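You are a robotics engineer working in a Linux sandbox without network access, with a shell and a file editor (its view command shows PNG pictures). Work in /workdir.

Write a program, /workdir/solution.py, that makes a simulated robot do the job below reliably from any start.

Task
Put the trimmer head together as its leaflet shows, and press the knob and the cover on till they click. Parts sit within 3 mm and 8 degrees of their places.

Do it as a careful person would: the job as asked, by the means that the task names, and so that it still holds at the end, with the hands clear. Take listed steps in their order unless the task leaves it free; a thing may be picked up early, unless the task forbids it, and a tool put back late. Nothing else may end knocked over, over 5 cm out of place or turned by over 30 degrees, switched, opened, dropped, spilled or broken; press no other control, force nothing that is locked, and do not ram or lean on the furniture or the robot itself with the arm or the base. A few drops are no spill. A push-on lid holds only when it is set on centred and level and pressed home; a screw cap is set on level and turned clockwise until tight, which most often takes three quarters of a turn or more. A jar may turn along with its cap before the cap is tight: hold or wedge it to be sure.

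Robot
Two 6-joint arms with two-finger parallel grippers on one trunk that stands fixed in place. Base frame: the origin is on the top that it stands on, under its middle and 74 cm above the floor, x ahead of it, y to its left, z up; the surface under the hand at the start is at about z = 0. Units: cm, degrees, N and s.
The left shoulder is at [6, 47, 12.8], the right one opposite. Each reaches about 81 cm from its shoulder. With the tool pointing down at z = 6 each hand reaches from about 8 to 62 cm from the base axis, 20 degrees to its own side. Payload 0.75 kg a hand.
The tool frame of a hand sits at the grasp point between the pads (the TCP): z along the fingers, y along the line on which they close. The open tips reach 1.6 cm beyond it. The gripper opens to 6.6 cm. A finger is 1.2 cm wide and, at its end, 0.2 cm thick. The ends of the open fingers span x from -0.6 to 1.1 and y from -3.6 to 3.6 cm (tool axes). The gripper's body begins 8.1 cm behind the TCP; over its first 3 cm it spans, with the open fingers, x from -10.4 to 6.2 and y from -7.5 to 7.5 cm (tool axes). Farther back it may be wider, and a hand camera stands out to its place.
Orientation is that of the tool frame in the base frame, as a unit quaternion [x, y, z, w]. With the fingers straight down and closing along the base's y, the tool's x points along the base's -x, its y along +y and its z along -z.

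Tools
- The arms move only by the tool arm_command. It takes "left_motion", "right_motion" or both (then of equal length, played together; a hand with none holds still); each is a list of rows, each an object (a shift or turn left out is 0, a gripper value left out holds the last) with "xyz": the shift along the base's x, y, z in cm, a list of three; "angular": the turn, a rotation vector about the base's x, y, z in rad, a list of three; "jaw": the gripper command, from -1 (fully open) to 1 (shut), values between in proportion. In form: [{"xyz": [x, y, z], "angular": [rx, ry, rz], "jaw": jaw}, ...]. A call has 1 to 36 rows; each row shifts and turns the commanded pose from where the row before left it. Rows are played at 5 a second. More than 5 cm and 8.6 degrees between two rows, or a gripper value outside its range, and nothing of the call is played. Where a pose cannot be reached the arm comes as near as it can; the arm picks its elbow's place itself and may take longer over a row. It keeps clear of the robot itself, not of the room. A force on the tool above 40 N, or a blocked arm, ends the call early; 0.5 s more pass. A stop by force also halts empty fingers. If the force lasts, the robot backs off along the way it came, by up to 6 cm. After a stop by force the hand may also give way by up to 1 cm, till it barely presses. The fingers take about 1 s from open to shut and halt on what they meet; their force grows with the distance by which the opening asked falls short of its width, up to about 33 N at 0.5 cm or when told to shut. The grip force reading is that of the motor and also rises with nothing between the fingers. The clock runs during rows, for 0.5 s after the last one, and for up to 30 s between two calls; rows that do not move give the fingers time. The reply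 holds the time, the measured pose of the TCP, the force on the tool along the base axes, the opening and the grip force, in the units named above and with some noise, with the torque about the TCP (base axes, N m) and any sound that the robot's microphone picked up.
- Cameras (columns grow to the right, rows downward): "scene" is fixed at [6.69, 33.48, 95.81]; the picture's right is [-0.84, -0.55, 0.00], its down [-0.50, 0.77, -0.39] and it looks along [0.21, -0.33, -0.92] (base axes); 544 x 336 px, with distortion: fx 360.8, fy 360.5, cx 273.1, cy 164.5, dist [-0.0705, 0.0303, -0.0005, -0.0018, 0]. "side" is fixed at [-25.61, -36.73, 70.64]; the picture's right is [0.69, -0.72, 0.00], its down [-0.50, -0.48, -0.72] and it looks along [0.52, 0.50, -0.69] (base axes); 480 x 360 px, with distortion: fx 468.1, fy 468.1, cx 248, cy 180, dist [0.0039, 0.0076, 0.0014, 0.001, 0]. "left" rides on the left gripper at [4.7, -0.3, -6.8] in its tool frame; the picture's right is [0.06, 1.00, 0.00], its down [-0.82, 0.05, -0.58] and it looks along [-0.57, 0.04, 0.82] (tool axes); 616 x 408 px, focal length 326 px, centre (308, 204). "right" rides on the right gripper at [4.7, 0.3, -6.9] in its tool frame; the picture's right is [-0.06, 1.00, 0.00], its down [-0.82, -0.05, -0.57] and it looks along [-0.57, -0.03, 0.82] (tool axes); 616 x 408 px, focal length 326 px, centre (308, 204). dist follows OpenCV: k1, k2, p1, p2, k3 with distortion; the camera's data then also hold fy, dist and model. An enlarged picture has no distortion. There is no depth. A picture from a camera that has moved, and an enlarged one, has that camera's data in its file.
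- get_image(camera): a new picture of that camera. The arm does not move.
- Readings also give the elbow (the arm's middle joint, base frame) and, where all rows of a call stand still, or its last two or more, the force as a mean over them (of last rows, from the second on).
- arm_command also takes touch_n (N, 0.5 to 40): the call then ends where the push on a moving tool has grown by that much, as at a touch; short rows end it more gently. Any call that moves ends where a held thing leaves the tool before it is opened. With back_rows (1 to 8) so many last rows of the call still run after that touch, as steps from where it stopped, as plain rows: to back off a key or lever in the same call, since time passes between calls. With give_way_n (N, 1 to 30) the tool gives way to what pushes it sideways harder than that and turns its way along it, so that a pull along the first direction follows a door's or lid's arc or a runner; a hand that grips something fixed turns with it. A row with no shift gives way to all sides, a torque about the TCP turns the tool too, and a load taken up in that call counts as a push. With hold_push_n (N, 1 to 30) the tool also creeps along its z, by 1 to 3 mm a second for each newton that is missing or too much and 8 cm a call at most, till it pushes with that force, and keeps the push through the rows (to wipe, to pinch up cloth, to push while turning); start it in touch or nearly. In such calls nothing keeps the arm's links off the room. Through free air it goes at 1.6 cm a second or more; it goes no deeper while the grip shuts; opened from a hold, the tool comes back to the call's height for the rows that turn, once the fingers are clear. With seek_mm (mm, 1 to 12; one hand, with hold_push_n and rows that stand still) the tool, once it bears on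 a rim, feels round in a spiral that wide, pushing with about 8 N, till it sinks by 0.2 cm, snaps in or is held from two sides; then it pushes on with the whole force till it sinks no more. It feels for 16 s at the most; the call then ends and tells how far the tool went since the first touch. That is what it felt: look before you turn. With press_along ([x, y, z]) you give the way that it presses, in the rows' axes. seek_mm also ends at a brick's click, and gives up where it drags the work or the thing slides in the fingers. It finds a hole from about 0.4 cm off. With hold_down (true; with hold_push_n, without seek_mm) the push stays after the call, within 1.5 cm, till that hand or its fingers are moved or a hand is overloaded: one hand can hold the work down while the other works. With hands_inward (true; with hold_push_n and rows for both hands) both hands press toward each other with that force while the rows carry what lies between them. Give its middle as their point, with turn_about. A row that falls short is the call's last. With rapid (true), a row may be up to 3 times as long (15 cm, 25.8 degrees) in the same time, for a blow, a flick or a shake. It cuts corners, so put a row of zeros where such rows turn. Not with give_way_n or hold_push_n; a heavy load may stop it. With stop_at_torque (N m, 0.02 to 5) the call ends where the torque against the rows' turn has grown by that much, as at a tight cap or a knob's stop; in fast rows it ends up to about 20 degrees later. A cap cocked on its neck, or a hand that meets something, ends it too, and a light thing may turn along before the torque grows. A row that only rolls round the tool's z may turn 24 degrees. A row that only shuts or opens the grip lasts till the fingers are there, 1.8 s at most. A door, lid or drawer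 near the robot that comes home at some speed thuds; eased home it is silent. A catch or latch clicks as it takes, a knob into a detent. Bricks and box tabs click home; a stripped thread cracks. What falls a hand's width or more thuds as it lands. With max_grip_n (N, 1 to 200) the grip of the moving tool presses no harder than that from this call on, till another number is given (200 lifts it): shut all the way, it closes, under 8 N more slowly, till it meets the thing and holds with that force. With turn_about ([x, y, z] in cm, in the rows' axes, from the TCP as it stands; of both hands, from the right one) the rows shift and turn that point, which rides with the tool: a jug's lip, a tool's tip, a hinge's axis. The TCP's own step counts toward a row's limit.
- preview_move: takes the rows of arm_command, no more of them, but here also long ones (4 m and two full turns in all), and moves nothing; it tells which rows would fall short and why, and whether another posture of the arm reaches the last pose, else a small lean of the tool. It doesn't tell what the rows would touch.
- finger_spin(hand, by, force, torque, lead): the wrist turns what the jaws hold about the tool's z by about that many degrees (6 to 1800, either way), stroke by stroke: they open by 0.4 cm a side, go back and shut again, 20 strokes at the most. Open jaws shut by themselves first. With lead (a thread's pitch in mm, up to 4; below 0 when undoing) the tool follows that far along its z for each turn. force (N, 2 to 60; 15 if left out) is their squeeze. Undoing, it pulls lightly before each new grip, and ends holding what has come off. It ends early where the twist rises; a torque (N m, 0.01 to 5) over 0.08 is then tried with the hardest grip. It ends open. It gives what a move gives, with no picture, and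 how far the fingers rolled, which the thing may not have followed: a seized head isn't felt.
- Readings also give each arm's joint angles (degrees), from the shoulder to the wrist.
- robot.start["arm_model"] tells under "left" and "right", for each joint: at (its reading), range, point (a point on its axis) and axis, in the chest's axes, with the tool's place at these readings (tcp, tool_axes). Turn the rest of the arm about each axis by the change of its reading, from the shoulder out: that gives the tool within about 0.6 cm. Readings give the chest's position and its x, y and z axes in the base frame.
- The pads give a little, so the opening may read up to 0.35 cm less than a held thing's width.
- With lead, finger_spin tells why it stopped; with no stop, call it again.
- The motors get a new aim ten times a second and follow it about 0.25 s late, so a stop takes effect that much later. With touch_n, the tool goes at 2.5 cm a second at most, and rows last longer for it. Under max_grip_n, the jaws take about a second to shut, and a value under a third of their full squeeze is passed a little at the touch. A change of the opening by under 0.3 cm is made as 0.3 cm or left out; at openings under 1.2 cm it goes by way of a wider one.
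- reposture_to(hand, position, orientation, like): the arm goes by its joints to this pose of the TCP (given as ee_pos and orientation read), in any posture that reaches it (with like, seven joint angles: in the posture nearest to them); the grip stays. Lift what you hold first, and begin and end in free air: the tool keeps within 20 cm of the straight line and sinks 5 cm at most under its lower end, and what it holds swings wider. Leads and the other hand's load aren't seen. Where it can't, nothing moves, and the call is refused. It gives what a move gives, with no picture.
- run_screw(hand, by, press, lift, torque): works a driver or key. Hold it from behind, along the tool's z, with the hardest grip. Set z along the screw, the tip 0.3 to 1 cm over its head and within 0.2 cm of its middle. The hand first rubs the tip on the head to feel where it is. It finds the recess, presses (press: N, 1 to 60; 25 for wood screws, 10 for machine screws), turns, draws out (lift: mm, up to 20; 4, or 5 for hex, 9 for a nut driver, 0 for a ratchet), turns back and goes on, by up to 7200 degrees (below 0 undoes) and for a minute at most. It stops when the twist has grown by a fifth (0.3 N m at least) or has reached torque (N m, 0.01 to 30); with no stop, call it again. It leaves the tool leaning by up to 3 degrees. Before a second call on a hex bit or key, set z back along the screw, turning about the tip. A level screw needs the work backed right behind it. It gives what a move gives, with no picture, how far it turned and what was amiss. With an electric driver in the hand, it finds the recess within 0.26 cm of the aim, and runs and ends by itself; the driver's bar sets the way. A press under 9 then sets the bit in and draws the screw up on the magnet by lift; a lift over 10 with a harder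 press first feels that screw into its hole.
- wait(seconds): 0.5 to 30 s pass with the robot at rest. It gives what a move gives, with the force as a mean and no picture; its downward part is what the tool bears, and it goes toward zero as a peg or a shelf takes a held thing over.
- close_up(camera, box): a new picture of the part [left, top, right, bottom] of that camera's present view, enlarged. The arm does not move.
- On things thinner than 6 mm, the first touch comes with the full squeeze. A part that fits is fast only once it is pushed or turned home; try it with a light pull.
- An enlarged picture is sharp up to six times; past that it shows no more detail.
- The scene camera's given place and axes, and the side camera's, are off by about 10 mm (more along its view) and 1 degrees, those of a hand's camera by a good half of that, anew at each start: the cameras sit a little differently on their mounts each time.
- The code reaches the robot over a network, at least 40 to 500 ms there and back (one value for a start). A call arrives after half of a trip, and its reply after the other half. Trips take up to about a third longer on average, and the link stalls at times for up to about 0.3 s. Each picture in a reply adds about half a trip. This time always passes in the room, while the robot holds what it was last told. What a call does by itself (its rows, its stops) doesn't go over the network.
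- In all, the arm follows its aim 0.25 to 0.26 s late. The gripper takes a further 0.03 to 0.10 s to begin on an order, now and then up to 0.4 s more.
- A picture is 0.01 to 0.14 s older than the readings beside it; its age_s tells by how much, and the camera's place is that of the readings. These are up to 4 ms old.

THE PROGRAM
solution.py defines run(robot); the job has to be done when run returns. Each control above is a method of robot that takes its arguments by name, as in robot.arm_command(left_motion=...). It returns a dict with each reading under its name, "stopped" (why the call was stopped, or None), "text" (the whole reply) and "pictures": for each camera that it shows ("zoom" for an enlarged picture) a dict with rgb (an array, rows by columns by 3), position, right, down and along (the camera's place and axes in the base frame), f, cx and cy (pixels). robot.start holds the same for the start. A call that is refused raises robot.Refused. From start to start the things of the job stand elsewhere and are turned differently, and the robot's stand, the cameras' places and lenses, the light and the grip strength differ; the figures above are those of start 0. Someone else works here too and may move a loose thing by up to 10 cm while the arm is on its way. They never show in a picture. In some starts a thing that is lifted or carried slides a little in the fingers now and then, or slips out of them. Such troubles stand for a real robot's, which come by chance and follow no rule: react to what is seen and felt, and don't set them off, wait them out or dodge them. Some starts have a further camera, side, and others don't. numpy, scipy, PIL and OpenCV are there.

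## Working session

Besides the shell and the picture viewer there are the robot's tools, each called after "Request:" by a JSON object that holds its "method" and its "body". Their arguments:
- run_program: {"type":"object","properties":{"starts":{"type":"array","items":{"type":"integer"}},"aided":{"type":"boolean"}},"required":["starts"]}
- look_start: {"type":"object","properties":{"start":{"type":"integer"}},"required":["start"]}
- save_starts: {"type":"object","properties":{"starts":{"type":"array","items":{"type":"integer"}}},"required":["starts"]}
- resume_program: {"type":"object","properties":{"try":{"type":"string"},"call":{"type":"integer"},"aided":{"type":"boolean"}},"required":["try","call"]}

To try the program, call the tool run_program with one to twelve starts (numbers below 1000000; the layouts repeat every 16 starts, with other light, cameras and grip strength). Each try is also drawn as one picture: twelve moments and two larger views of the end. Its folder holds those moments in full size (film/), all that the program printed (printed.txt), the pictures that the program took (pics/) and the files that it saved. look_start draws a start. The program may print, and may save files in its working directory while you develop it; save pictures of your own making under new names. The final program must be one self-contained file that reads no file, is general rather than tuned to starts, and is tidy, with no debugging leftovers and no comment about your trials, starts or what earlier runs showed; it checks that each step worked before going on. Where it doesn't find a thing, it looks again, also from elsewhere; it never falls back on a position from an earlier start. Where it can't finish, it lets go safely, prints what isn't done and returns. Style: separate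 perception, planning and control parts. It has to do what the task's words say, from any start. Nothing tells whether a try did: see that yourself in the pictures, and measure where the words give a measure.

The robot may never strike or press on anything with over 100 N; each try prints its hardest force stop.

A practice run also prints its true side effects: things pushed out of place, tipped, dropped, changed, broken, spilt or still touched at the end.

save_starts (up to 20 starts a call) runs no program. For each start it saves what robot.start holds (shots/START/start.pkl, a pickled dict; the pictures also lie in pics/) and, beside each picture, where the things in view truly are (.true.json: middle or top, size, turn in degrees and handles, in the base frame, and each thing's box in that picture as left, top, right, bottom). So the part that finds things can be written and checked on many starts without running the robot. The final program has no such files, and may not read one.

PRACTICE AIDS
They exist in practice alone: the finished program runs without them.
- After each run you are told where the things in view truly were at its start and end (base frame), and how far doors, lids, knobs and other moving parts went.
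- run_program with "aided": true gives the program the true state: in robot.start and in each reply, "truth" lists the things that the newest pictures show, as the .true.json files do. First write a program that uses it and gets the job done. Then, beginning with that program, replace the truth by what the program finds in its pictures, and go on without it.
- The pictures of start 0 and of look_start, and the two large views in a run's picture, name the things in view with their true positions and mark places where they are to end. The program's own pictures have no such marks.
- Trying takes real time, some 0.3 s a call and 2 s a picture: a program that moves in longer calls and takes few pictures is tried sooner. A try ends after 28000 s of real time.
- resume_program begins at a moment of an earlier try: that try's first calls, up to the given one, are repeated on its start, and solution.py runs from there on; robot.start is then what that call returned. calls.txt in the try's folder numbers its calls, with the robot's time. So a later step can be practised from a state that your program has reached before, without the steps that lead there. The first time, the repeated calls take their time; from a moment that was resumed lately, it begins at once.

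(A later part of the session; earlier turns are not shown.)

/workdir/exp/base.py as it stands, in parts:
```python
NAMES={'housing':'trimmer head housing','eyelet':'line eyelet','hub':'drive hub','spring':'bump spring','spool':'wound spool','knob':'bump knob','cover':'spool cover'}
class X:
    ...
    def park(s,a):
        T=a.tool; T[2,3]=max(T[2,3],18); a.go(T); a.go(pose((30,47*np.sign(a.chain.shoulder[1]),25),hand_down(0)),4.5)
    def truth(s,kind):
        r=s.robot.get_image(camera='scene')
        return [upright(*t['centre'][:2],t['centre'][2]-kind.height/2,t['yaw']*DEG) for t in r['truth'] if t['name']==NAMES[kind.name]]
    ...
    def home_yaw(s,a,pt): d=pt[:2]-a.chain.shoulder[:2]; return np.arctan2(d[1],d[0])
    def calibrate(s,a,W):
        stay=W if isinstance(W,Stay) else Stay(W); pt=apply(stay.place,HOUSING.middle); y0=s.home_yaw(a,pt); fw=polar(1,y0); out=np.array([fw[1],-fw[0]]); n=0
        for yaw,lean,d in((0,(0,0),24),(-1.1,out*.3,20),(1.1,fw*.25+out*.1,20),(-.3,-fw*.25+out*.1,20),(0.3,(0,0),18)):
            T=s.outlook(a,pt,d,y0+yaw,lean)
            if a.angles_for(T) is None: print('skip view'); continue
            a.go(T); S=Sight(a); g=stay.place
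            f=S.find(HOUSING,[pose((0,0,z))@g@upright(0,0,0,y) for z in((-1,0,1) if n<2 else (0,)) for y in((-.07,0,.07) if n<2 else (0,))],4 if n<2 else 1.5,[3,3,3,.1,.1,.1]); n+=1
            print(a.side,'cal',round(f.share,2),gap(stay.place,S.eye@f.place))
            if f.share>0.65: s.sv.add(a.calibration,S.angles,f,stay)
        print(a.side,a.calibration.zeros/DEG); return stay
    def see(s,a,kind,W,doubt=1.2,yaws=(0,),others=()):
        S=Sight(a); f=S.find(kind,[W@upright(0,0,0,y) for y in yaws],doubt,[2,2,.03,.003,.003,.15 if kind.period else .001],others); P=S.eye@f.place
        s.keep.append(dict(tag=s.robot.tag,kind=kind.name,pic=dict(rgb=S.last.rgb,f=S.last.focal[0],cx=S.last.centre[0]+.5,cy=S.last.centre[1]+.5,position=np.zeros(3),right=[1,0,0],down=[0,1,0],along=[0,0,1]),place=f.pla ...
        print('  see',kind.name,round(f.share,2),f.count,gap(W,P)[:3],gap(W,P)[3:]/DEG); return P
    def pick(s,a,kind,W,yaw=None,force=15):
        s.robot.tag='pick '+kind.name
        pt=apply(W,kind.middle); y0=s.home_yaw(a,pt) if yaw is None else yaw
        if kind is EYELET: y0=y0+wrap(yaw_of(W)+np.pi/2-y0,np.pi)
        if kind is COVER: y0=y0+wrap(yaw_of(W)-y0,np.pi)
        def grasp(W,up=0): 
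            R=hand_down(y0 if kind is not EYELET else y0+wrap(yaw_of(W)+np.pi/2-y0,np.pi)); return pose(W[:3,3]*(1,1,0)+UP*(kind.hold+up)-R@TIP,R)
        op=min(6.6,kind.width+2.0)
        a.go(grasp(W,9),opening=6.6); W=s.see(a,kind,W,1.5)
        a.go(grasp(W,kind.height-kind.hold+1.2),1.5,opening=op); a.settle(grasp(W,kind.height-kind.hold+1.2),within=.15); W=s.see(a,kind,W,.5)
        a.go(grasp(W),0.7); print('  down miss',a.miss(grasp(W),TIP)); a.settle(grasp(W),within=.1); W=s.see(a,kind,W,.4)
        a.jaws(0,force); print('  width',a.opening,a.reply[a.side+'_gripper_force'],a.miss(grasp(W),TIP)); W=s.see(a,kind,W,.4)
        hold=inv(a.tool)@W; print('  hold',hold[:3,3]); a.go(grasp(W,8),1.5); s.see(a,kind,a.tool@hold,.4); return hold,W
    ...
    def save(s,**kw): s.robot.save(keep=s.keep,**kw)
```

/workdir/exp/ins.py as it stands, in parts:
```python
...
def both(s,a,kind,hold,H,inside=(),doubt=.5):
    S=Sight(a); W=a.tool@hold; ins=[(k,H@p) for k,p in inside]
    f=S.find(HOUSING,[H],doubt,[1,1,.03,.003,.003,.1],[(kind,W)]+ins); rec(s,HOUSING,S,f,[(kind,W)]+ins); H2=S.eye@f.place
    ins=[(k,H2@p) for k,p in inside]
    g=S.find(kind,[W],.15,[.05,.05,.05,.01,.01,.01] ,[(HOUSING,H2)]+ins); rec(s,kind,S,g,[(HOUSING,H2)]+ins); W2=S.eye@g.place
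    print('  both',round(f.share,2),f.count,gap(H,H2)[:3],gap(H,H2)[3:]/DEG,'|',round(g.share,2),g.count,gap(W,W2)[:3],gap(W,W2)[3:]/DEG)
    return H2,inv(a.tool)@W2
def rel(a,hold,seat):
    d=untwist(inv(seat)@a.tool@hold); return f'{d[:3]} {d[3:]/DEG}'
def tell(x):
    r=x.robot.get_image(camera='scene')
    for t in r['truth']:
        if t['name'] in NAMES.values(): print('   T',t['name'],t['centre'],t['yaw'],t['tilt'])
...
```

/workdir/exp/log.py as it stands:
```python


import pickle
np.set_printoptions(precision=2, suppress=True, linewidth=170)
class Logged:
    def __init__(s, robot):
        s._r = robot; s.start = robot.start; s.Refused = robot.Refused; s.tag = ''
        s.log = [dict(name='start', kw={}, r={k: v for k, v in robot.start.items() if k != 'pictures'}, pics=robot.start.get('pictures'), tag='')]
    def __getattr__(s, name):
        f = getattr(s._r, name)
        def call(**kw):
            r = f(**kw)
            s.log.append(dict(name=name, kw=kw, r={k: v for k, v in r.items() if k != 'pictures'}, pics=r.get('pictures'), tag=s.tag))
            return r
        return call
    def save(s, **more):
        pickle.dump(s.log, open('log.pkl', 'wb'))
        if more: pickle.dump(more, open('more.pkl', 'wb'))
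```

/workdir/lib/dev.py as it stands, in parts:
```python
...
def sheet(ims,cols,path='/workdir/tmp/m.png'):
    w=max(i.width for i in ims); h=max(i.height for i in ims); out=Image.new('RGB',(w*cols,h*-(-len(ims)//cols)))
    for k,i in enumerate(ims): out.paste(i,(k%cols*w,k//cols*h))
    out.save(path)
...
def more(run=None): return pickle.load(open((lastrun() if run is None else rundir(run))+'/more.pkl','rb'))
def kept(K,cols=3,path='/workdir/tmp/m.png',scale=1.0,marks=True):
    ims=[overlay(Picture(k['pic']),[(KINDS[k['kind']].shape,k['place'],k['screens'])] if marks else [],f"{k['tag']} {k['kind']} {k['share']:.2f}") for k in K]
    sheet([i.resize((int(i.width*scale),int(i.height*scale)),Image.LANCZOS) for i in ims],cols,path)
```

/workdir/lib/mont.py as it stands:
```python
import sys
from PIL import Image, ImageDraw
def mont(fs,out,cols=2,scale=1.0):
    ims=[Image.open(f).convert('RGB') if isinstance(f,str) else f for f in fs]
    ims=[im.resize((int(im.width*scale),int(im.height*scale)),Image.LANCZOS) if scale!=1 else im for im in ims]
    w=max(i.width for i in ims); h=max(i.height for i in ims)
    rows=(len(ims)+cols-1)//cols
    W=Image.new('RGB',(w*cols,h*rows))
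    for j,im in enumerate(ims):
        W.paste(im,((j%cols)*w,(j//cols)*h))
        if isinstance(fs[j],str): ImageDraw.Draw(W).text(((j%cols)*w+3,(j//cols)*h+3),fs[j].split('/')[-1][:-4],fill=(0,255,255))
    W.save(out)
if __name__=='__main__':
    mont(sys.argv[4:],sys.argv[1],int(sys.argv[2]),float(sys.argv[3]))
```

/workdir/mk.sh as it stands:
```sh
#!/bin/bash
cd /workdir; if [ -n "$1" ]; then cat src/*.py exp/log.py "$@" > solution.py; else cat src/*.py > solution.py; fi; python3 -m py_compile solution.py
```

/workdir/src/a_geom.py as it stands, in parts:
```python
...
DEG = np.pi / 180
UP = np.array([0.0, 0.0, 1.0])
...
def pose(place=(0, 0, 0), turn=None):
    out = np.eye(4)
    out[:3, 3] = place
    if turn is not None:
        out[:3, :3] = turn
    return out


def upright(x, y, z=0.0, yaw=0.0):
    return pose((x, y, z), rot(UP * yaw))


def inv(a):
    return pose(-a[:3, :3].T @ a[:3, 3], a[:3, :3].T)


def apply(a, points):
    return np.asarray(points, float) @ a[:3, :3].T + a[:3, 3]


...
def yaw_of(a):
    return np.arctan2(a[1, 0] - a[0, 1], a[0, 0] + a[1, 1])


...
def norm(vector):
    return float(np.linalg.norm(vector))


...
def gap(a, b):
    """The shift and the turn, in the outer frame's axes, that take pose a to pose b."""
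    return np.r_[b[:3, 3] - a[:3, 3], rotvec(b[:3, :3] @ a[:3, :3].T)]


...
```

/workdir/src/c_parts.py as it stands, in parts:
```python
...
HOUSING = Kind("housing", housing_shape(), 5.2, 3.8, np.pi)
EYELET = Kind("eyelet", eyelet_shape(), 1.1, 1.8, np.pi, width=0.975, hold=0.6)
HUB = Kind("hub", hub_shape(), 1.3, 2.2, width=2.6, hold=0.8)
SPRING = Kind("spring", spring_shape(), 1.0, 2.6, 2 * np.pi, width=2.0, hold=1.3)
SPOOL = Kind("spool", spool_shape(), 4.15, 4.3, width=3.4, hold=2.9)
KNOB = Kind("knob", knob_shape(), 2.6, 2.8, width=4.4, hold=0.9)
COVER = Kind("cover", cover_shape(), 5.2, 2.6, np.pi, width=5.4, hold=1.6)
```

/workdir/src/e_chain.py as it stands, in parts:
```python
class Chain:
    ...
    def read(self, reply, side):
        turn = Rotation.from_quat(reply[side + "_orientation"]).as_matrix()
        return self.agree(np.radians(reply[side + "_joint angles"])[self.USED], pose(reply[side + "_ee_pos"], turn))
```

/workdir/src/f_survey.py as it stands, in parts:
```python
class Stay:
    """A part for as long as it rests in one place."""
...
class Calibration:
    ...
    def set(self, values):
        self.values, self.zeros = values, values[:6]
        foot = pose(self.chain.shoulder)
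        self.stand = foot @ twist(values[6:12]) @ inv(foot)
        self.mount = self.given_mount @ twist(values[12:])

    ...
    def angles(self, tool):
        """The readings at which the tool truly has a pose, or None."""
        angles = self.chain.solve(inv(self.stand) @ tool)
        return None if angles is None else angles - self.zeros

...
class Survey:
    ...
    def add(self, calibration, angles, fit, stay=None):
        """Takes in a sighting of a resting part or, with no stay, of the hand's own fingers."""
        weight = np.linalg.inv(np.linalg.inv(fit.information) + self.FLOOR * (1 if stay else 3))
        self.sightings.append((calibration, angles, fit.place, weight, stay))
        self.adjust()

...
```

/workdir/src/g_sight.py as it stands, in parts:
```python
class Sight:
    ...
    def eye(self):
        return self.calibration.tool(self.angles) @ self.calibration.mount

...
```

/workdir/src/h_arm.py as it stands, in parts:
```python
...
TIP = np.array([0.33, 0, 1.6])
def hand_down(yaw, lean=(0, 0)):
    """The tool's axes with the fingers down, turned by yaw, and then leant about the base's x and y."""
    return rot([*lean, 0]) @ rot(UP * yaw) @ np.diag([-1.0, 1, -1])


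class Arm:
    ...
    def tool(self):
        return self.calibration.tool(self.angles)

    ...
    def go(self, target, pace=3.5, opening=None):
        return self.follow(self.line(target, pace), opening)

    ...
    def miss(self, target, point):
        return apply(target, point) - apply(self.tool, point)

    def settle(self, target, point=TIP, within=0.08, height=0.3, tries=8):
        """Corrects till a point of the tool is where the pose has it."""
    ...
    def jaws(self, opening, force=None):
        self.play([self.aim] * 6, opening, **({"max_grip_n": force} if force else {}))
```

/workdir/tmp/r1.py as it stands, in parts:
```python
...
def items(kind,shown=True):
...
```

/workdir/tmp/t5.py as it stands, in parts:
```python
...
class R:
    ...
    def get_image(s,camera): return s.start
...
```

```bash
cd /workdir && python3 - <<'E'
s=open('exp/ins.py').read()
s=s[:s.index('def tell')]+'''def tell(x,*kinds):
    r=x.robot.get_image(camera='scene')
    for t in r['truth']:
        if t['name'] in [NAMES[k.name] for k in kinds or (HOUSING,EYELET,HUB,SPRING,SPOOL,KNOB,COVER)]: print('   T',t['name'],t['centre'],t['yaw'],t['tilt'])
def extra(a): return [l for l in a.reply['text'].split('\\n') if not re.match(r'(left|right)_|chest|clock|right joints|left joints',l)]
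def fetch(x,a,kind,which=0):
    x.park(a); W=[w for w in x.truth(kind) if w[2,3]<1 or kind is COVER]; W=W[min(which,len(W)-1)]
    pt=apply(W,kind.middle); a.go(pose(W[:3,3]+UP*12,hand_down(x.home_yaw(a,pt))),opening=6.6)
    W=min(x.truth(kind) or [W],key=lambda w:norm(w[:3,3]-W[:3,3]))
    return x.pick(a,kind,W)
def approach(x,a,kind,hold,st,p,entry,inside,within):
    H=st.place; x.robot.tag='ins '+kind.name; pt=hold[:3,3]
    T=lambda up:pose((0,0,up))@H@p@inv(hold)
    a.go(pose((0,0,3))@a.tool); a.go(T(entry+6)); H,hold=both(x,a,kind,hold,H,inside,doubt=1)
    a.go(T(entry+.8),1); a.settle(T(entry+.8),pt,.1); H,hold=both(x,a,kind,hold,H,inside)
    a.go(T(entry+.25),.3); ok=a.settle(T(entry+.25),pt,within,.15,12); print(' settled',ok,rel(a,hold,H@p))
    st.place=H; return hold
def step(x,a,hold,st,p,up,pace,label,turn=0):
    a.go(pose((0,0,up))@st.place@p@upright(0,0,0,turn)@inv(hold),pace); print(' ',label,up,rel(a,hold,st.place@p),a.reply[a.side+'_contact_force'],extra(a)); return (inv(st.place@p)@a.tool@hold)[2,3]
def eyelet(x,a,st,side):
    hold,W=fetch(x,a,EYELET); H=st.place
    p=min([pose((4.85*side,0,2.0))@upright(0,0,0,y) for y in(0,np.pi)],key=lambda p:abs(a.calibration.angles(H@p@inv(hold))[5]))
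    for k in range(5):
        hold=approach(x,a,EYELET,hold,st,p,1.8,[],.04)
        if step(x,a,hold,st,p,1.3,.15,'down')<1.6: break
    step(x,a,hold,st,p,-.2,.3,'home'); st.place,hold=both(x,a,EYELET,hold,st.place,doubt=.3)
    a.jaws(2.2); a.go(pose((0,0,6))@a.tool,1); tell(x,HOUSING,EYELET); return (EYELET,p)
def roundpose(x,a,hold,st,z,turn=0):
    y=x.home_yaw(a,st.place[:3,3])+turn; Wp=pose(turn=hand_down(y))@hold
    return inv(st.place)@upright(*st.place[:2,3],z,yaw_of(Wp))
def run(robot):
    x=X(robot); L,R=x.arms['left'],x.arms['right']
    try:
        st=x.calibrate(L,x.truth(HOUSING)[0]); x.park(L); x.calibrate(R,st); x.park(R); st=Stay(st.place.copy())
        ins=[eyelet(x,L,st,1),eyelet(x,L,st,-1)]
        a=L; hold,W=fetch(x,a,HUB); p=roundpose(x,a,hold,st,.4,-.5); hold=approach(x,a,HUB,hold,st,p,1.16,ins,.05)
        for t in range(0,75,4):
            z=step(x,a,hold,st,p,.5,.2,'turn%d'%t,t*DEG); a.bias[1:3]=0
            if z<.7: break
        step(x,a,hold,st,p,-.2,.3,'home',t*DEG); st.place,hold=both(x,a,HUB,hold,st.place,ins,doubt=.3); a.jaws(3.6); a.go(pose((0,0,6))@a.tool,1); tell(x,HOUSING,HUB); ins.append((HUB,p))
        hold,W=fetch(x,a,SPRING); p=roundpose(x,a,hold,st,1.81); hold=approach(x,a,SPRING,hold,st,p,.8,ins,.05)
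        step(x,a,hold,st,p,.4,.15,'down'); step(x,a,hold,st,p,-.1,.15,'home'); st.place,hold=both(x,a,SPRING,hold,st.place,ins,doubt=.3); a.jaws(3.2); a.go(pose((0,0,6))@a.tool,1); tell(x,HOUSING,SPRING); ins.append((SPRING,p))
        hold,W=fetch(x,a,SPOOL); p=roundpose(x,a,hold,st,1.3); hold=approach(x,a,SPOOL,hold,st,p,3.1,ins,.07)
        for up in(2.6,2,1.4,.9,.4,0): step(x,a,hold,st,p,up,.2,'down')
        st.place,hold=both(x,a,SPOOL,hold,st.place,ins,doubt=.3); a.jaws(4.6); a.go(pose((0,0,6))@a.tool,1); tell(x,HOUSING,SPOOL); x.park(L); ins=ins[:2]+[(SPOOL,p)]
        x.state=dict(st=st.place,cal={k:a.calibration.values for k,a in x.arms.items()})
        a=R; hold,W=fetch(x,a,KNOB); p=roundpose(x,a,hold,st,3.9); hold=approach(x,a,KNOB,hold,st,p,2.0,ins,.07); a.jaws(0,200)
        for up in(1.6,1,.5,0,-.5,-1,-1.5,-2,-2.5,-3,-3.5):
            step(x,a,hold,st,p,up,.2,'down'); a.bias[1:3]=0
            if 'click' in a.reply['text']: break
        tell(x,HOUSING,SPOOL,KNOB); st.place,hold=both(x,a,KNOB,hold,st.place,ins,doubt=.3); a.go(a.tool,.3); a.jaws(5.8); a.go(pose((0,0,6))@a.tool,1); tell(x,HOUSING,SPOOL,KNOB); ins.append((KNOB,p))
        hold,W=fetch(x,a,COVER); H=st.place
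        p=min([upright(0,0,3.0,y) for y in(0,np.pi)],key=lambda p:abs(a.calibration.angles(H@p@inv(hold))[5]))
        hold=approach(x,a,COVER,hold,st,p,3.0,ins,.07); a.jaws(0,200)
        for up in(2.4,1.8,1.2): step(x,a,hold,st,p,up,.2,'down')
        st.place,hold=both(x,a,COVER,hold,st.place,ins,doubt=.3)
        for up in(.6,0,-.5,-1,-1.5,-2,-2.5,-3):
            step(x,a,hold,st,p,up,.2,'down'); a.bias[1:3]=0
            if 'click' in a.reply['text']: break
        tell(x); st.place,hold=both(x,a,COVER,hold,st.place,ins,doubt=.3); a.go(a.tool,.3); a.jaws(6.6); a.go(pose((0,0,6))@a.tool,1); x.park(a); tell(x)
    finally: x.save()
'''
open('exp/ins.py','w').write(s)
s=open('exp/base.py').read()
s=s.replace("print('  see',kind.name,round(f.share,2),f.count,gap(W,P)[:3],gap(W,P)[3:]/DEG); return P","f.share<.65 and print('  see',kind.name,round(f.share,2),f.count,gap(W,P)[:3],gap(W,P)[3:]/DEG); return P")
s=s.replace("a.go(grasp(W,9),opening=6.6); W=s.see(a,kind,W,1.5)","a.go(grasp(W,9),opening=6.6); W=s.see(a,kind,W,1.5,np.arange(12)*30*DEG if kind is SPRING else (0,))")
s=s.replace("print('  down miss',a.miss(grasp(W),TIP)); ","").replace("print(a.side,'cal',round(f.share,2),gap(stay.place,S.eye@f.place))","pass")
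open('exp/base.py','w').write(s)
E
./mk.sh exp/base.py exp/ins.py
```

```text
(no output)
```

Request:
{"method": "run_program", "body": {"starts": [8], "aided": true}}

```text
start 8: the program crashed; ended at 172 s after 113 calls; force stops 0; side effects: th eyelet1 is still touched; picture: runs/018_start8/film.png
truly, at the start (base frame, cm): trimmer head housing middle [32.0, 1.1, 1.9], turned 97.0 degrees; line eyelet middle [33.3, 29.2, 0.9], turned -65.0 degrees; line eyelet middle [24.3, 12.2, 0.9], turned -119.0 degrees; drive hub middle [21.5, -1.9, 1.1], turned -45.0 degrees; bump spring middle [21.5, 4.9, 1.3], turned -169.0 degrees; wound spool middle [42.1, 17.5, 2.2], turned 107.0 degrees; bump knob middle [27.1, -15.0, 1.4], turned -81.0 degrees; spool cover middle [39.9, -14.0, 1.3], turned 111.0 degrees; trimmer head leaflet middle [61.6, -4.5, 13.3], turned -85.0 degrees
truly, at the end (base frame, cm): trimmer head housing middle [31.9, 1.2, 1.9], turned 97.0 degrees; line eyelet middle [31.3, 6.0, 2.9], turned -83.0 degrees; line eyelet middle [24.1, 12.4, 11.9], turned -120.0 degrees; drive hub middle [21.5, -1.9, 1.1], turned -45.0 degrees; bump spring middle [21.5, 4.9, 1.3], turned -169.0 degrees; wound spool middle [42.1, 17.5, 2.2], turned 107.0 degrees; bump knob middle [27.1, -15.0, 1.4], turned -81.0 degrees; spool cover middle [39.9, -14.0, 1.3], turned 111.0 degrees; trimmer head leaflet middle [61.6, -4.5, 13.3], turned -85.0 degrees
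left [ 0.   -0.17 -0.07  5.88  0.9   0.08]
right [ 0.23  0.19  0.14 -0.32 -1.11  3.41]
  width 0.86 19.6 [-0.04 -0.03 -0.02]
  hold [ 0.31 -0.03  2.24]
  both 0.84 356 [0.   0.   0.02] [-0.04 -0.06 -0.18] | 0.74 403 [0.04 0.03 0.03] [ 0.02 -0.06  0.09]
  both 0.83 215 [-0.03 -0.01 -0.01] [ 0.06 -0.    0.09] | 0.82 400 [-0.04  0.01 -0.  ] [ 0.05 -0.12 -0.  ]
 settled False [-0.21 -0.03  1.85] [0.09 0.51 0.3 ]
  down 1.3 [-0.02 -0.04  1.28] [ 0.05  0.09 -0.15] [-2.5, 3.4, 1.4] []
  home -0.2 [-0.03 -0.06 -0.05] [ 0.04  0.02 -0.2 ] [1.1, -3.6, 5.6] []
  both 0.83 206 [-0.03  0.06  0.02] [-0.02 -0.    0.21] | 0.84 344 [0.03 0.01 0.01] [ 0.05  0.05 -0.1 ]
   T trimmer head housing [31.9, 1.2, 1.9] 97.0 0
   T line eyelet [31.3, 6.0, 2.9] -83.0 0
   T line eyelet [24.3, 12.2, 0.9] -119.0 0
  width 0.88 15.1 [0.01 0.02 0.07]
  hold [0.33 0.02 2.14]
Traceback (most recent call last):
  File "solution.py", line 952, in run
    ins=[eyelet(x,L,st,1),eyelet(x,L,st,-1)]
                          ~~~~~~^^^^^^^^^^^
  File "solution.py", line 941, in eyelet
    hold=approach(x,a,EYELET,hold,st,p,1.8,[],.04)
  File "solution.py", line 931, in approach
    a.go(pose((0,0,3))@a.tool); a.go(T(entry+6)); H,hold=both(x,a,kind,hold,H,inside,doubt=1)
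                                ~~~~^^^^^^^^^^^^
  File "solution.py", line 822, in go
    return self.follow(self.line(target, pace), opening)
                       ~~~~~~~~~^^^^^^^^^^^^^^
  File "solution.py", line 811, in line
    swing = max(norm(gap(start, target)[3:]), np.abs(goal - self.angles).max())
                                                     ~~~~~^~~~~~~~~~~~~
TypeError: unsupported operand type(s) for -: 'NoneType' and 'float'
```

```bash
cd /workdir && sed -i 's/a.go(pose((0,0,3))@a.tool); a.go(T(entry+6));/a.go(T(entry+2.5));/' exp/ins.py && sed -i 's/a.go(pose((0,0,6))@a.tool,1)/a.go(pose((0,0,4))@a.tool,1)/g' exp/ins.py && sed -i 's/T=a.tool; T\[2,3\]=max(T\[2,3\],18); a.go(T); a.go/T=a.tool; T[2,3]=max(T[2,3],18); a.calibration.angles(T) is None or a.go(T); a.go/' exp/base.py && ./mk.sh exp/base.py exp/ins.py
```

```text
(no output)
```

Request:
{"method": "run_program", "body": {"starts": [8], "aided": true}}

```text
start 8: the program crashed; ended at 514 s after 353 calls; force stops 0; side effects: th cover is still touched; picture: runs/019_start8/film.png
truly, at the start (base frame, cm): trimmer head housing middle [32.0, 1.1, 1.9], turned 97.0 degrees; line eyelet middle [33.3, 29.2, 0.9], turned -65.0 degrees; line eyelet middle [24.3, 12.2, 0.9], turned -119.0 degrees; drive hub middle [21.5, -1.9, 1.1], turned -45.0 degrees; bump spring middle [21.5, 4.9, 1.3], turned -169.0 degrees; wound spool middle [42.1, 17.5, 2.2], turned 107.0 degrees; bump knob middle [27.1, -15.0, 1.4], turned -81.0 degrees; spool cover middle [39.9, -14.0, 1.3], turned 111.0 degrees; trimmer head leaflet middle [61.6, -4.5, 13.3], turned -85.0 degrees
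truly, at the end (base frame, cm): trimmer head housing middle [32.2, 1.2, 1.9], turned 99.0 degrees; line eyelet middle [31.4, 6.0, 2.9], turned -82.0 degrees; line eyelet middle [32.9, -3.5, 2.9], turned -81.0 degrees; drive hub middle [32.2, 1.2, 1.5], turned -21.0 degrees; bump spring middle [32.1, 1.2, 3.1], turned -160.0 degrees; wound spool middle [32.2, 1.3, 3.1], turned 86.0 degrees; bump knob middle [32.2, 1.3, 5.0], turned -76.0 degrees; spool cover middle [32.2, 1.3, 5.4], turned 98.0 degrees; trimmer head leaflet middle [61.6, -4.5, 13.3], turned -85.0 degrees
 0.8   0.84 -0.06] [-1.0, -2.2, 14.5] []
  down -2 [-0.31  0.21 -0.28] [ 1.25  1.21 -0.13] [0.7, 0.5, 16.6] []
  down -2.5 [-0.49  0.39 -0.29] [1.74 1.71 0.06] [-2.3, -4.7, 18.4] []
  down -3 [-0.58  0.49 -0.39] [1.96 2.04 0.18] [-6.3, -11.7, 18.3] ['heard: snap']
  down -3.5 [-0.79  0.67 -0.41] [2.57 2.75 0.18] [0.1, 0.8, 24.5] []
   T trimmer head housing [32.1, 1.0, 1.9] 99.0 0
   T wound spool [32.2, 1.3, 3.2] 86.0 7
   T bump knob [32.4, 1.6, 5.1] -76.0 7
  both 0.88 175 [0.12 0.26 0.01] [-0.03 -0.    0.19] | 0.71 235 [-0.11 -0.27  0.23] [ 0.15 -0.76 -0.04]
   T trimmer head housing [32.2, 1.2, 1.9] 99.0 0
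   T wound spool [32.2, 1.2, 3.1] 86.0 0
   T bump knob [32.2, 1.2, 5.0] -76.0 0
  width 5.31 15.4 [ 0.07 -0.03 -0.11]
  hold [ 0.39 -0.02  3.31]
  both 0.88 69 [ 0.12  0.19 -0.  ] [0.   0.   0.52] | 0.84 441 [-0.02  0.02 -0.02] [ 0.   -0.01 -0.03]
  both 0.81 21 [ 0.02  0.01 -0.  ] [-0.    0.   -0.94] | 0.84 446 [-0.05 -0.09  0.  ] [-0.18  0.08 -0.04]
 settled True [ 0.02 -0.01  3.36] [-0.18  0.03  0.05]
  down 2.4 [ 0.04 -0.03  2.61] [-0.24 -0.11 -0.08] [1.4, 3.7, 1.4] []
  down 1.8 [0.09 0.02 2.1 ] [-0.21 -0.25  0.02] [1.4, 1.4, 1.6] []
  down 1.2 [0.01 0.08 1.11] [0.08 0.14 0.12] [-1.3, -1.3, 1.5] []
Traceback (most recent call last):
  File "solution.py", line 973, in run
    st.place,hold=both(x,a,COVER,hold,st.place,ins,doubt=.3)
                  ~~~~^^^^^^^^^^^^^^^^^^^^^^^^^^^^^^^^^^^^^^
  File "solution.py", line 911, in both
    f=S.find(HOUSING,[H],doubt,[1,1,.03,.003,.003,.1],[(kind,W)]+ins); rec(s,HOUSING,S,f,[(kind,W)]+ins); H2=S.eye@f.place
                                                                       ~~~^^^^^^^^^^^^^^^^^^^^^^^^^^^^^^
  File "solution.py", line 908, in rec
    s.keep.append(dict(tag=s.robot.tag,kind=kind.name,pic=dict(rgb=S.last.rgb,f=S.last.focal[0],cx=S.last.centre[0]+.5,cy=S.last.centre[1]+.5,position=np.zeros(3),right=[1,0,0],down=[0,1,0],along=[0,0,1]),place=f.place,eye=S.eye,screens=S.screens(others),share=f.share))
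                                                                                                                                                                                                                   ^^^^^^^
AttributeError: 'NoneType' object has no attribute 'place'
```

```bash
cd /workdir && head -125 runs/019_start8/printed.txt | cut -c1-150 | grep -v "^  hold\|^  width" | head -110; python3 - <<'E'
exec(open('/workdir/lib/dev.py').read())
K=more()['keep']; K=[k for k in K if k['tag'].startswith('ins') and k['tag']!='ins eyelet']; print(len(K))
K=[k for i,k in enumerate(K) if i%6 in(2,3,4)][:14]; kept(K,3,scale=0.8)
E
```

```text
left [ 0.   -0.12 -0.15  5.9   0.94  0.24]
right [ 0.26  0.14  0.18 -0.3  -1.1   3.37]
  both 0.84 252 [-0.   -0.04  0.01] [-0.08 -0.05 -0.08] | 0.83 407 [0.02 0.   0.06] [-0.06  0.02  0.18]
  both 0.83 211 [-0.02 -0.   -0.01] [ 0.02 -0.01 -0.04] | 0.83 407 [-0.03 -0.01 -0.03] [-0.01  0.13  0.04]
 settled True [0.03 0.01 2.13] [-0.11 -0.23 -0.12]
  down 1.3 [0.03 0.02 1.35] [-0.04 -0.08 -0.  ] [0.7, -1.0, 1.3] []
  home -0.2 [ 0.04  0.08 -0.08] [ 0.05 -0.11 -0.13] [0.5, -1.9, 5.1] []
  both 0.83 205 [0.06 0.   0.01] [ 0.01  0.02 -0.27] | 0.76 336 [ 0.01 -0.    0.02] [-0.08  0.11  0.07]
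   T trimmer head housing [32.0, 1.1, 1.9] 97.0 0
   T line eyelet [31.4, 5.9, 2.9] -83.0 0
   T line eyelet [24.3, 12.2, 0.9] -119.0 0
  both 0.75 372 [-0.01  0.02  0.02] [ 0.06 -0.03  0.7 ] | 0.81 407 [ 0.03 -0.07  0.  ] [-0.22  0.23 -0.06]
  both 0.72 370 [-0.02 -0.01 -0.01] [0.01 0.06 1.13] | 0.82 403 [ 0.03  0.03 -0.11] [0.11 0.19 0.01]
 settled False [-0.05  0.05  2.05] [-0.04 -0.01  0.08]
  down 1.3 [-0.01  0.02  1.47] [-0.11 -0.13  0.08] [-1.3, 3.5, -1.3] []
  home -0.2 [0.09 0.09 0.04] [ 0.02 -0.32 -0.1 ] [1.9, -4.7, 3.3] []
  both 0.74 298 [ 0.06 -0.04 -0.  ] [-0.   -0.01  2.18] | 0.82 367 [-0.03  0.02  0.09] [ 0.05 -0.18 -0.01]
   T trimmer head housing [32.1, 1.0, 1.9] 98.0 0
   T line eyelet [31.4, 5.8, 2.9] -82.0 0
   T line eyelet [32.8, -3.7, 2.9] -81.0 0
  both 0.78 277 [0.02 0.01 0.01] [-0.    0.07 -2.46] | 0.73 666 [0.01 0.01 0.03] [ 0.04  0.01 -0.06]
  both 0.8 310 [0.01 0.01 0.01] [ 0.02  0.05 -0.12] | 0.75 663 [ 0.01  0.02 -0.05] [-0.01 -0.03  0.  ]
 settled True [-0.01  0.03  1.47] [ 0.06  0.11 -0.  ]
  turn0 0.5 [0.09 0.   0.92] [-0.03 -0.31  0.03] [-0.9, 3.3, 4.9] []
  turn4 0.5 [ 0.19 -0.01  0.93] [-0.04 -0.57  3.85] [1.3, -2.7, 7.4] []
  turn8 0.5 [ 0.19 -0.01  0.93] [-0.01 -0.47  8.24] [-5.7, 10.3, 3.6] []
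  turn12 0.5 [ 0.21 -0.01  0.94] [-0.02 -0.54 12.09] [-2.0, 5.0, 6.2] []
  turn16 0.5 [ 0.23 -0.02  0.94] [-0.02 -0.64 16.09] [-2.2, 4.2, 6.4] []
  turn20 0.5 [0.27 0.   0.92] [ 0.01 -0.65 19.88] [-0.3, 0.0, 5.4] []
  turn24 0.5 [ 0.29 -0.01  0.92] [-0.03 -0.73 23.59] [1.8, -5.9, 6.7] []
  turn28 0.5 [ 0.27 -0.01  0.9 ] [ 0.02 -0.69 28.24] [1.3, -2.6, 7.6] []
  turn32 0.5 [ 0.27 -0.01  0.88] [ 0.03 -0.72 32.05] [2.3, -6.0, 4.5] []
  turn36 0.5 [ 0.24 -0.04  0.86] [-0.03 -0.67 35.8 ] [3.6, -6.7, 5.4] []
  turn40 0.5 [ 0.07 -0.12  0.31] [ 0.07  0.1  39.5 ] [-2.1, 4.3, 0.8] []
  home -0.2 [ 0.17 -0.16 -0.02] [-0.19 -0.32 39.79] [-2.0, 3.3, 0.8] []
  both 0.79 327 [-0.07 -0.24 -0.02] [-0.06 -0.08  0.39] | 0.73 664 [-0.02 -0.01  0.05] [ 0.94  1.17 -0.1 ]
   T trimmer head housing [32.0, 0.8, 1.9] 98.0 0
   T drive hub [32.0, 0.9, 1.5] -24.0 0
  both 0.78 301 [-0.01  0.03  0.01] [-0.01  0.06 -0.21] | 0.76 952 [-0.03  0.02  0.09] [-0.14 -0.31 -0.32]
  both 0.77 281 [-0.   -0.01 -0.01] [0.05 0.02 0.09] | 0.76 936 [ 0.02 -0.01 -0.04] [ 0.09 -0.1  -0.74]
 settled False [-0.02 -0.22  1.24] [-0.45  0.51  0.05]
  down 0.4 [ 0.18 -0.    0.42] [ 0.15 -0.01 -0.44] [1.2, -3.1, 2.7] []
  home -0.1 [0.19 0.   0.04] [-0.07 -0.14 -0.55] [-2.7, 5.0, 2.3] []
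  both 0.8 310 [-0.07 -0.03 -0.  ] [-0.01  0.01  0.  ] | 0.76 901 [0.   0.01 0.  ] [ 0.47 -0.1  -0.44]
   T trimmer head housing [31.9, 0.8, 1.9] 98.0 0
   T bump spring [31.8, 0.8, 3.1] -160.0 0
  both 0.77 42 [-0.01  0.03  0.  ] [-0.01  0.    0.04] | 0.82 391 [0.02 0.05 0.03] [ 0.02 -0.09 -0.04]
  both 0.77 59 [-0.02 -0.02  0.  ] [ 0.02 -0.01 -0.03] | 0.82 391 [-0.04 -0.02  0.  ] [0.   0.   0.01]
 settled True [-0.03  0.04  3.29] [ 0.17  0.03 -0.22]
  down 2.6 [-0.   -0.03  2.62] [-0.07  0.15  0.01] [-0.7, 0.2, -0.9] []
  down 2 [ 0.   -0.    1.94] [ 0.22 -0.18 -0.06] [-2.4, 4.7, -0.5] []
  down 1.4 [ 0.07 -0.    1.11] [ 0.04 -0.08  0.  ] [5.3, -12.0, 0.0] []
  down 0.9 [ 0.07 -0.09  1.11] [-0.17 -0.09  0.09] [-0.9, 4.1, -1.2] []
  down 0.4 [-0.07 -0.08  0.55] [-0.22  0.23 -0.13] [-1.7, 2.7, 0.9] []
  down 0 [0.09 0.04 0.06] [ 0.12 -0.23  0.21] [-4.8, 8.2, -0.8] []
  both 0.83 234 [ 0.05 -0.04 -0.01] [ 0.01 -0.    0.01] | 0.83 390 [ 0.03 -0.   -0.03] [-0.03  0.01 -0.01]
   T trimmer head housing [31.9, 0.8, 1.9] 98.0 0
   T wound spool [31.9, 0.8, 3.1] 85.0 0
  both 0.87 184 [-0.   -0.    0.02] [-0.   -0.    0.09] | 0.84 425 [ 0.   -0.01  0.01] [ 0.13 -0.09 -0.07]
  both 0.87 189 [ 0.02 -0.03 -0.  ] [ 0.   -0.02  0.01] | 0.83 430 [ 0.01  0.   -0.02] [0.04 0.02 0.08]
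 settled True [-0.04  0.05  2.14] [ 0.32 -0.12  0.  ]
  down 1.6 [-0.21 -0.04  1.77] [0.18 0.33 0.28] [2.8, 7.6, 2.6] []
  down 1 [ 0.05 -0.15  0.85] [-0.05 -0.1   0.13] [1.9, 4.4, -0.2] []
  down 0.5 [ 0.04 -0.17  0.5 ] [-0.24 -0.15  0.24] [-4.7, -8.4, -0.2] []
  down 0 [ 0.05 -0.18  0.03] [-0.22 -0.17  0.02] [2.1, 5.4, 2.6] []
  down -0.5 [-0.01 -0.1  -0.25] [0.02 0.07 0.02] [0.6, 2.6, 6.0] []
  down -1 [-0.06 -0.04 -0.26] [0.23 0.32 0.01] [2.0, 5.1, 11.2] []
  down -1.5 [-0.2   0.1  -0.27] [ 0.8   0.84 -0.06] [-1.0, -2.2, 14.5] []
  down -2 [-0.31  0.21 -0.28] [ 1.25  1.21 -0.13] [0.7, 0.5, 16.6] []
  down -2.5 [-0.49  0.39 -0.29] [1.74 1.71 0.06] [-2.3, -4.7, 18.4] []
  down -3 [-0.58  0.49 -0.39] [1.96 2.04 0.18] [-6.3, -11.7, 18.3] ['heard: snap']
  down -3.5 [-0.79  0.67 -0.41] [2.57 2.75 0.18] [0.1, 0.8, 24.5] []
   T trimmer head housing [32.1, 1.0, 1.9] 99.0 0
   T wound spool [32.2, 1.3, 3.2] 86.0 7
   T bump knob [32.4, 1.6, 5.1] -76.0 7
  both 0.88 175 [0.12 0.26 0.01] [-0.03 -0.    0.19] | 0.71 235 [-0.11 -0.27  0.23] [ 0.15 -0.76 -0.04]
   T trimmer head housing [32.2, 1.2, 1.9] 99.0 0
   T wound spool [32.2, 1.2, 3.1] 86.0 0
   T bump knob [32.2, 1.2, 5.0] -76.0 0
  both 0.88 69 [ 0.12  0.19 -0.  ] [0.   0.   0.52] | 0.84 441 [-0.02  0.02 -0.02] [ 0.   -0.01 -0.03]
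  both 0.81 21 [ 0.02  0.01 -0.  ] [-0.    0.   -0.94] | 0.84 446 [-0.05 -0.09  0.  ] [-0.18  0.08 -0.04]
 settled True [ 0.02 -0.01  3.36] [-0.18  0.03  0.05]
  down 2.4 [ 0.04 -0.03  2.61] [-0.24 -0.11 -0.08] [1.4, 3.7, 1.4] []
  down 1.8 [0.09 0.02 2.1 ] [-0.21 -0.25  0.02] [1.4, 1.4, 1.6] []
  down 1.2 [0.01 0.08 1.11] [0.08 0.14 0.12] [-1.3, -1.3, 1.5] []
Traceback (most recent call last):
  File "solution.py", line 973, in run
    st.place,hold=both(x,a,COVER,hold,st.place,ins,doubt=.3)
                  ~~~~^^^^^^^^^^^^^^^^^^^^^^^^^^^^^^^^^^^^^^
  File "solution.py", line 911, in both
    f=S.find(HOUSING,[H],doubt,[1,1,.03,.003,.003,.1],[(kind,W)]+ins); rec(s,HOUSING,S,f,[(kind,W)]+ins); H2=S.eye@f.place
                                                                       ~~~^^^^^^^^^^^^^^^^^^^^^^^^^^^^^^
  File "solution.py", line 908, in rec
    s.keep.append(dict(tag=s.robot.tag,kind=kind.name,pic=dict(rgb=S.last.rgb,f=S.last.focal[0],cx=S.last.centre[0]+.5,cy=S.last.centre[1]+.5,position
                                                                                                                                                      
AttributeError: 'NoneType' object has no attribute 'place'
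28
```

View /workdir/tmp/m.png

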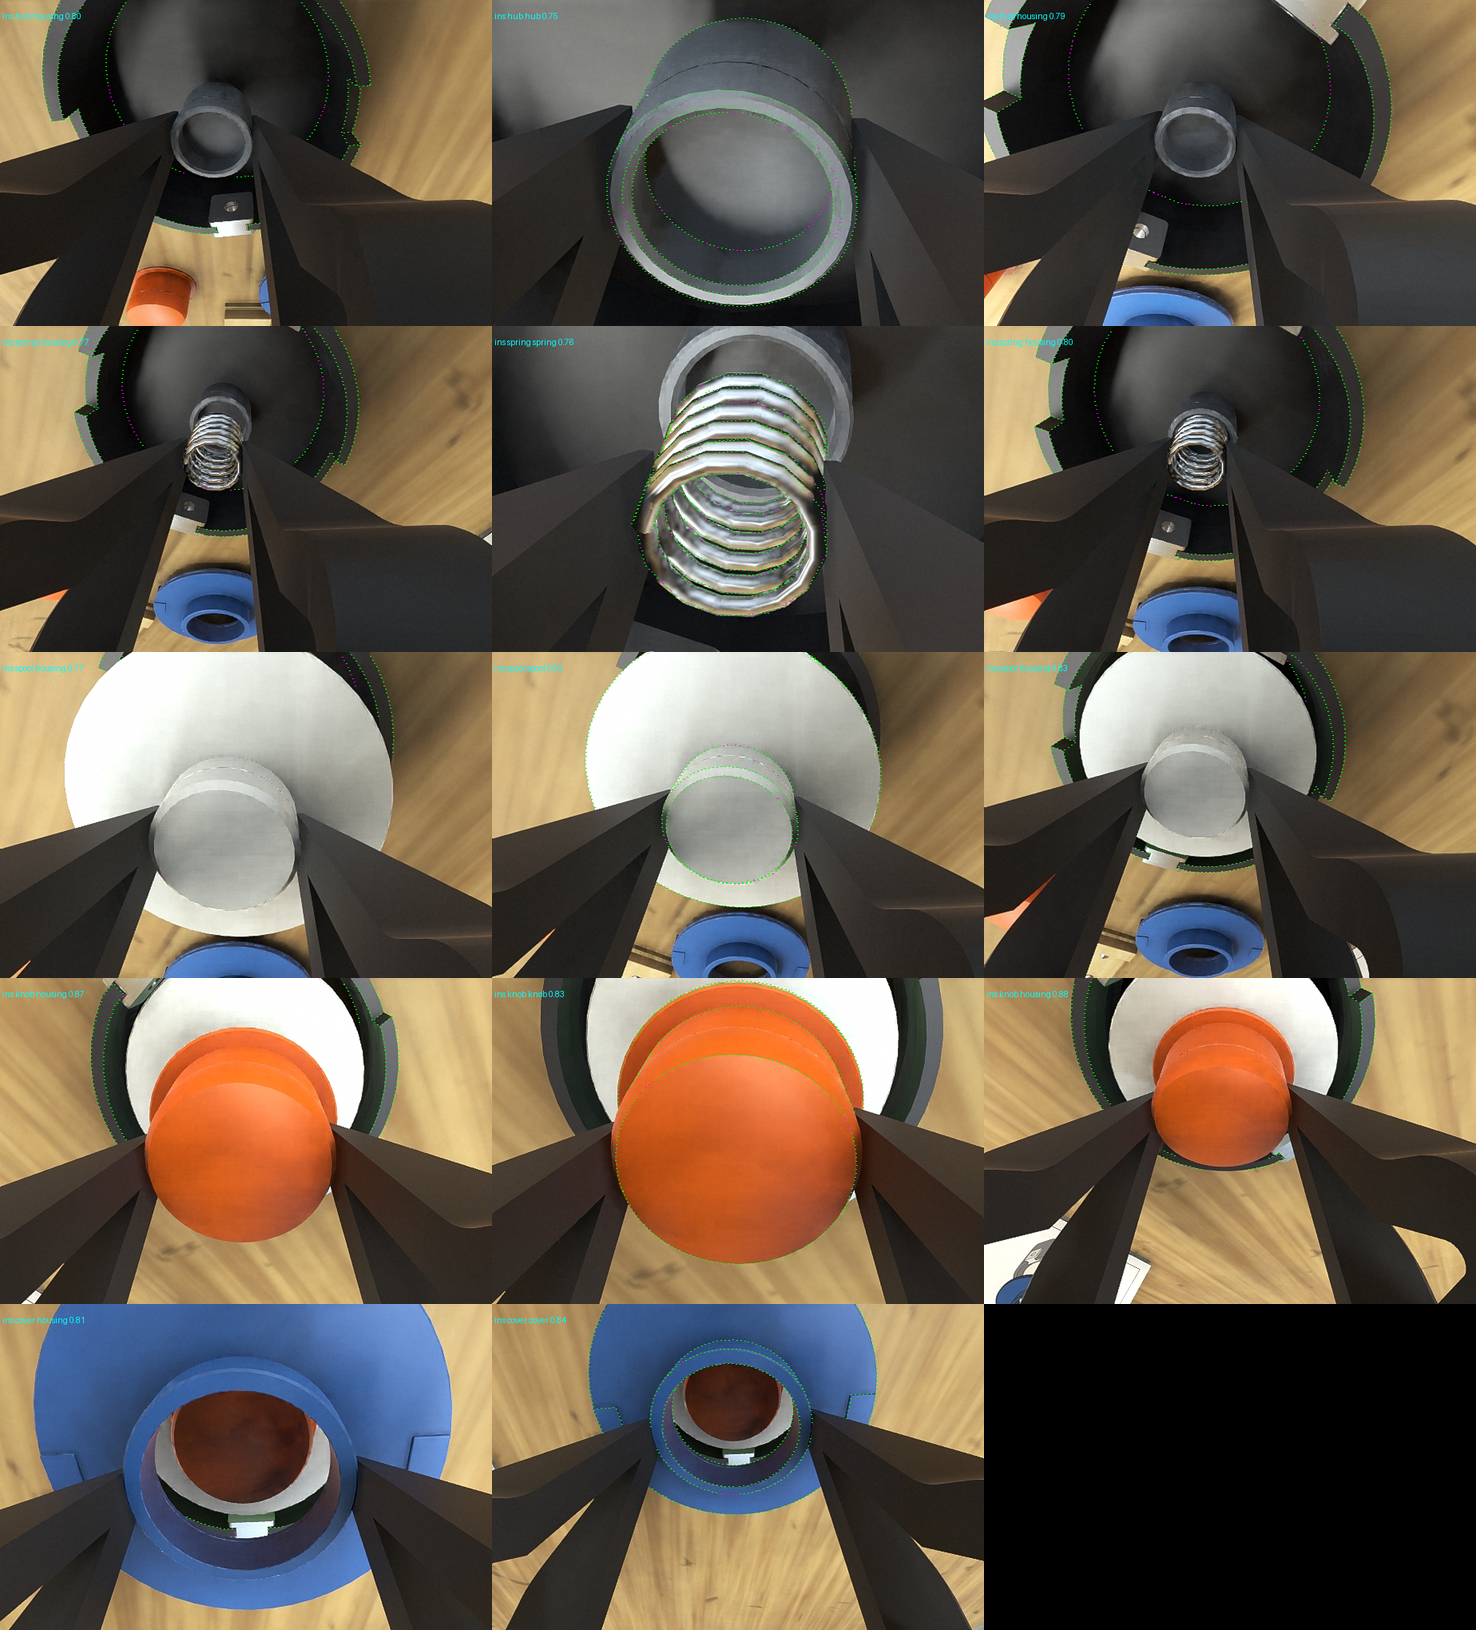

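Request:
{"method": "save_starts", "body": {"starts": [16,17,18,19,20,21,22,23,24,25,26,27,28,29,30,31]}}

```text
shots/16: start.pkl, pics/000_scene.true.json, pics/000_right.true.json, pics/000_left.true.json, pics/000_side.true.json
shots/17: start.pkl, pics/000_scene.true.json, pics/000_right.true.json, pics/000_left.true.json, pics/000_side.true.json
shots/18: start.pkl, pics/000_scene.true.json, pics/000_right.true.json, pics/000_left.true.json, pics/000_side.true.json
shots/19: start.pkl, pics/000_scene.true.json, pics/000_right.true.json, pics/000_left.true.json, pics/000_side.true.json
shots/20: start.pkl, pics/000_scene.true.json, pics/000_right.true.json, pics/000_left.true.json, pics/000_side.true.json
shots/21: start.pkl, pics/000_scene.true.json, pics/000_right.true.json, pics/000_left.true.json, pics/000_side.true.json
shots/22: start.pkl, pics/000_scene.true.json, pics/000_right.true.json, pics/000_left.true.json, pics/000_side.true.json
shots/23: start.pkl, pics/000_scene.true.json, pics/000_right.true.json, pics/000_left.true.json, pics/000_side.true.json
shots/24: start.pkl, pics/000_scene.true.json, pics/000_right.true.json, pics/000_left.true.json, pics/000_side.true.json
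shots/25: start.pkl, pics/000_scene.true.json, pics/000_right.true.json, pics/000_left.true.json, pics/000_side.true.json
shots/26: start.pkl, pics/000_scene.true.json, pics/000_right.true.json, pics/000_left.true.json, pics/000_side.true.json
shots/27: start.pkl, pics/000_scene.true.json, pics/000_right.true.json, pics/000_left.true.json, pics/000_side.true.json
shots/28: start.pkl, pics/000_scene.true.json, pics/000_right.true.json, pics/000_left.true.json, pics/000_side.true.json
shots/29: start.pkl, pics/000_scene.true.json, pics/000_right.true.json, pics/000_left.true.json, pics/000_side.true.json
shots/30: start.pkl, pics/000_scene.true.json, pics/000_right.true.json, pics/000_left.true.json, pics/000_side.true.json
shots/31: start.pkl, pics/000_scene.true.json, pics/000_right.true.json, pics/000_left.true.json, pics/000_side.true.json
```

```bash
cd /workdir && python3 - <<'E'
exec(open('/workdir/lib/dev.py').read())
ims=[]
for s in range(16,32):
    st=pickle.load(open(f'shots/{s}/start.pkl','rb')); im=Image.fromarray(st['pictures']['scene']['rgb']); ImageDraw.Draw(im).text((3,3),str(s)+str(list(st['pictures'])),fill=(0,255,255)); ims.append(im.resize((490,302),Image.LANCZOS))
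    names=set()
    for f in glob.glob(f'shots/{s}/pics/*.true.json'):
        for t in json.load(open(f))['things']:
            if t['name'] not in('trimmer head housing','line eyelet','drive hub','bump spring','wound spool','bump knob','spool cover'): names.add((t['name'],tuple(t['centre']),tuple(t['size']),t['yaw']))
    print(s,np.round(st['pictures']['scene']['position']),st['pictures']['scene']['rgb'].shape[:2],names)
sheet(ims,4)
E
```

```text
16 [-19. -46.  68.] (336, 544) {('trimmer head leaflet', (61.4, -5.8, 13.3), (42.0, 19.3, 26.5), -98.0)}
17 [-6. 10. 97.] (336, 544) {('trimmer head leaflet', (64.9, 3.4, 13.3), (42.0, 19.3, 26.5), -86.0)}
18 [-12.   5. 107.] (336, 544) {('trimmer head leaflet', (59.4, 15.7, 13.3), (42.0, 19.3, 26.5), -96.0)}
19 [  9. -15. 101.] (336, 544) {('trimmer head leaflet', (62.8, -5.2, 13.3), (42.0, 19.3, 26.5), -93.0)}
20 [-31.  55.  73.] (336, 544) {('trimmer head leaflet', (65.7, 12.3, 13.3), (42.0, 19.3, 26.5), -79.0)}
21 [  3.   4. 101.] (336, 544) {('trimmer head leaflet', (52.6, 9.1, 13.3), (42.0, 19.3, 26.5), -95.0)}
22 [-16.  11.  95.] (336, 544) {('trimmer head leaflet', (54.8, -5.5, 13.3), (42.0, 19.3, 26.5), -94.0)}
23 [  3.   4. 103.] (336, 544) {('trimmer head leaflet', (59.2, -7.7, 13.3), (42.0, 19.3, 26.5), -83.0)}
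24 [  0. -11.  97.] (336, 544) {('trimmer head leaflet', (61.6, -4.5, 13.3), (42.0, 19.3, 26.5), -85.0)}
25 [ -5.  15. 109.] (336, 544) set()
26 [  5.   6. 102.] (336, 544) {('trimmer head leaflet', (58.7, 10.3, 13.3), (42.0, 19.3, 26.5), -96.0)}
27 [ 29. -75.  33.] (336, 544) {('trimmer head leaflet', (67.4, 7.6, 13.3), (42.0, 19.3, 26.5), -84.0)}
28 [ 13. -22. 108.] (336, 544) {('trimmer head leaflet', (61.3, 8.5, 13.3), (42.0, 19.3, 26.5), -72.0)}
29 [ 23.   4. 110.] (336, 544) {('trimmer head leaflet', (63.0, 24.4, 13.3), (42.0, 19.3, 26.5), -74.0)}
30 [ -0.  -5. 105.] (336, 544) {('trimmer head leaflet', (60.0, 6.0, 13.3), (42.0, 19.3, 26.5), -79.0)}
31 [  1.  -2. 100.] (336, 544) {('trimmer head leaflet', (53.1, 9.3, 13.3), (42.0, 19.3, 26.5), -76.0)}
```

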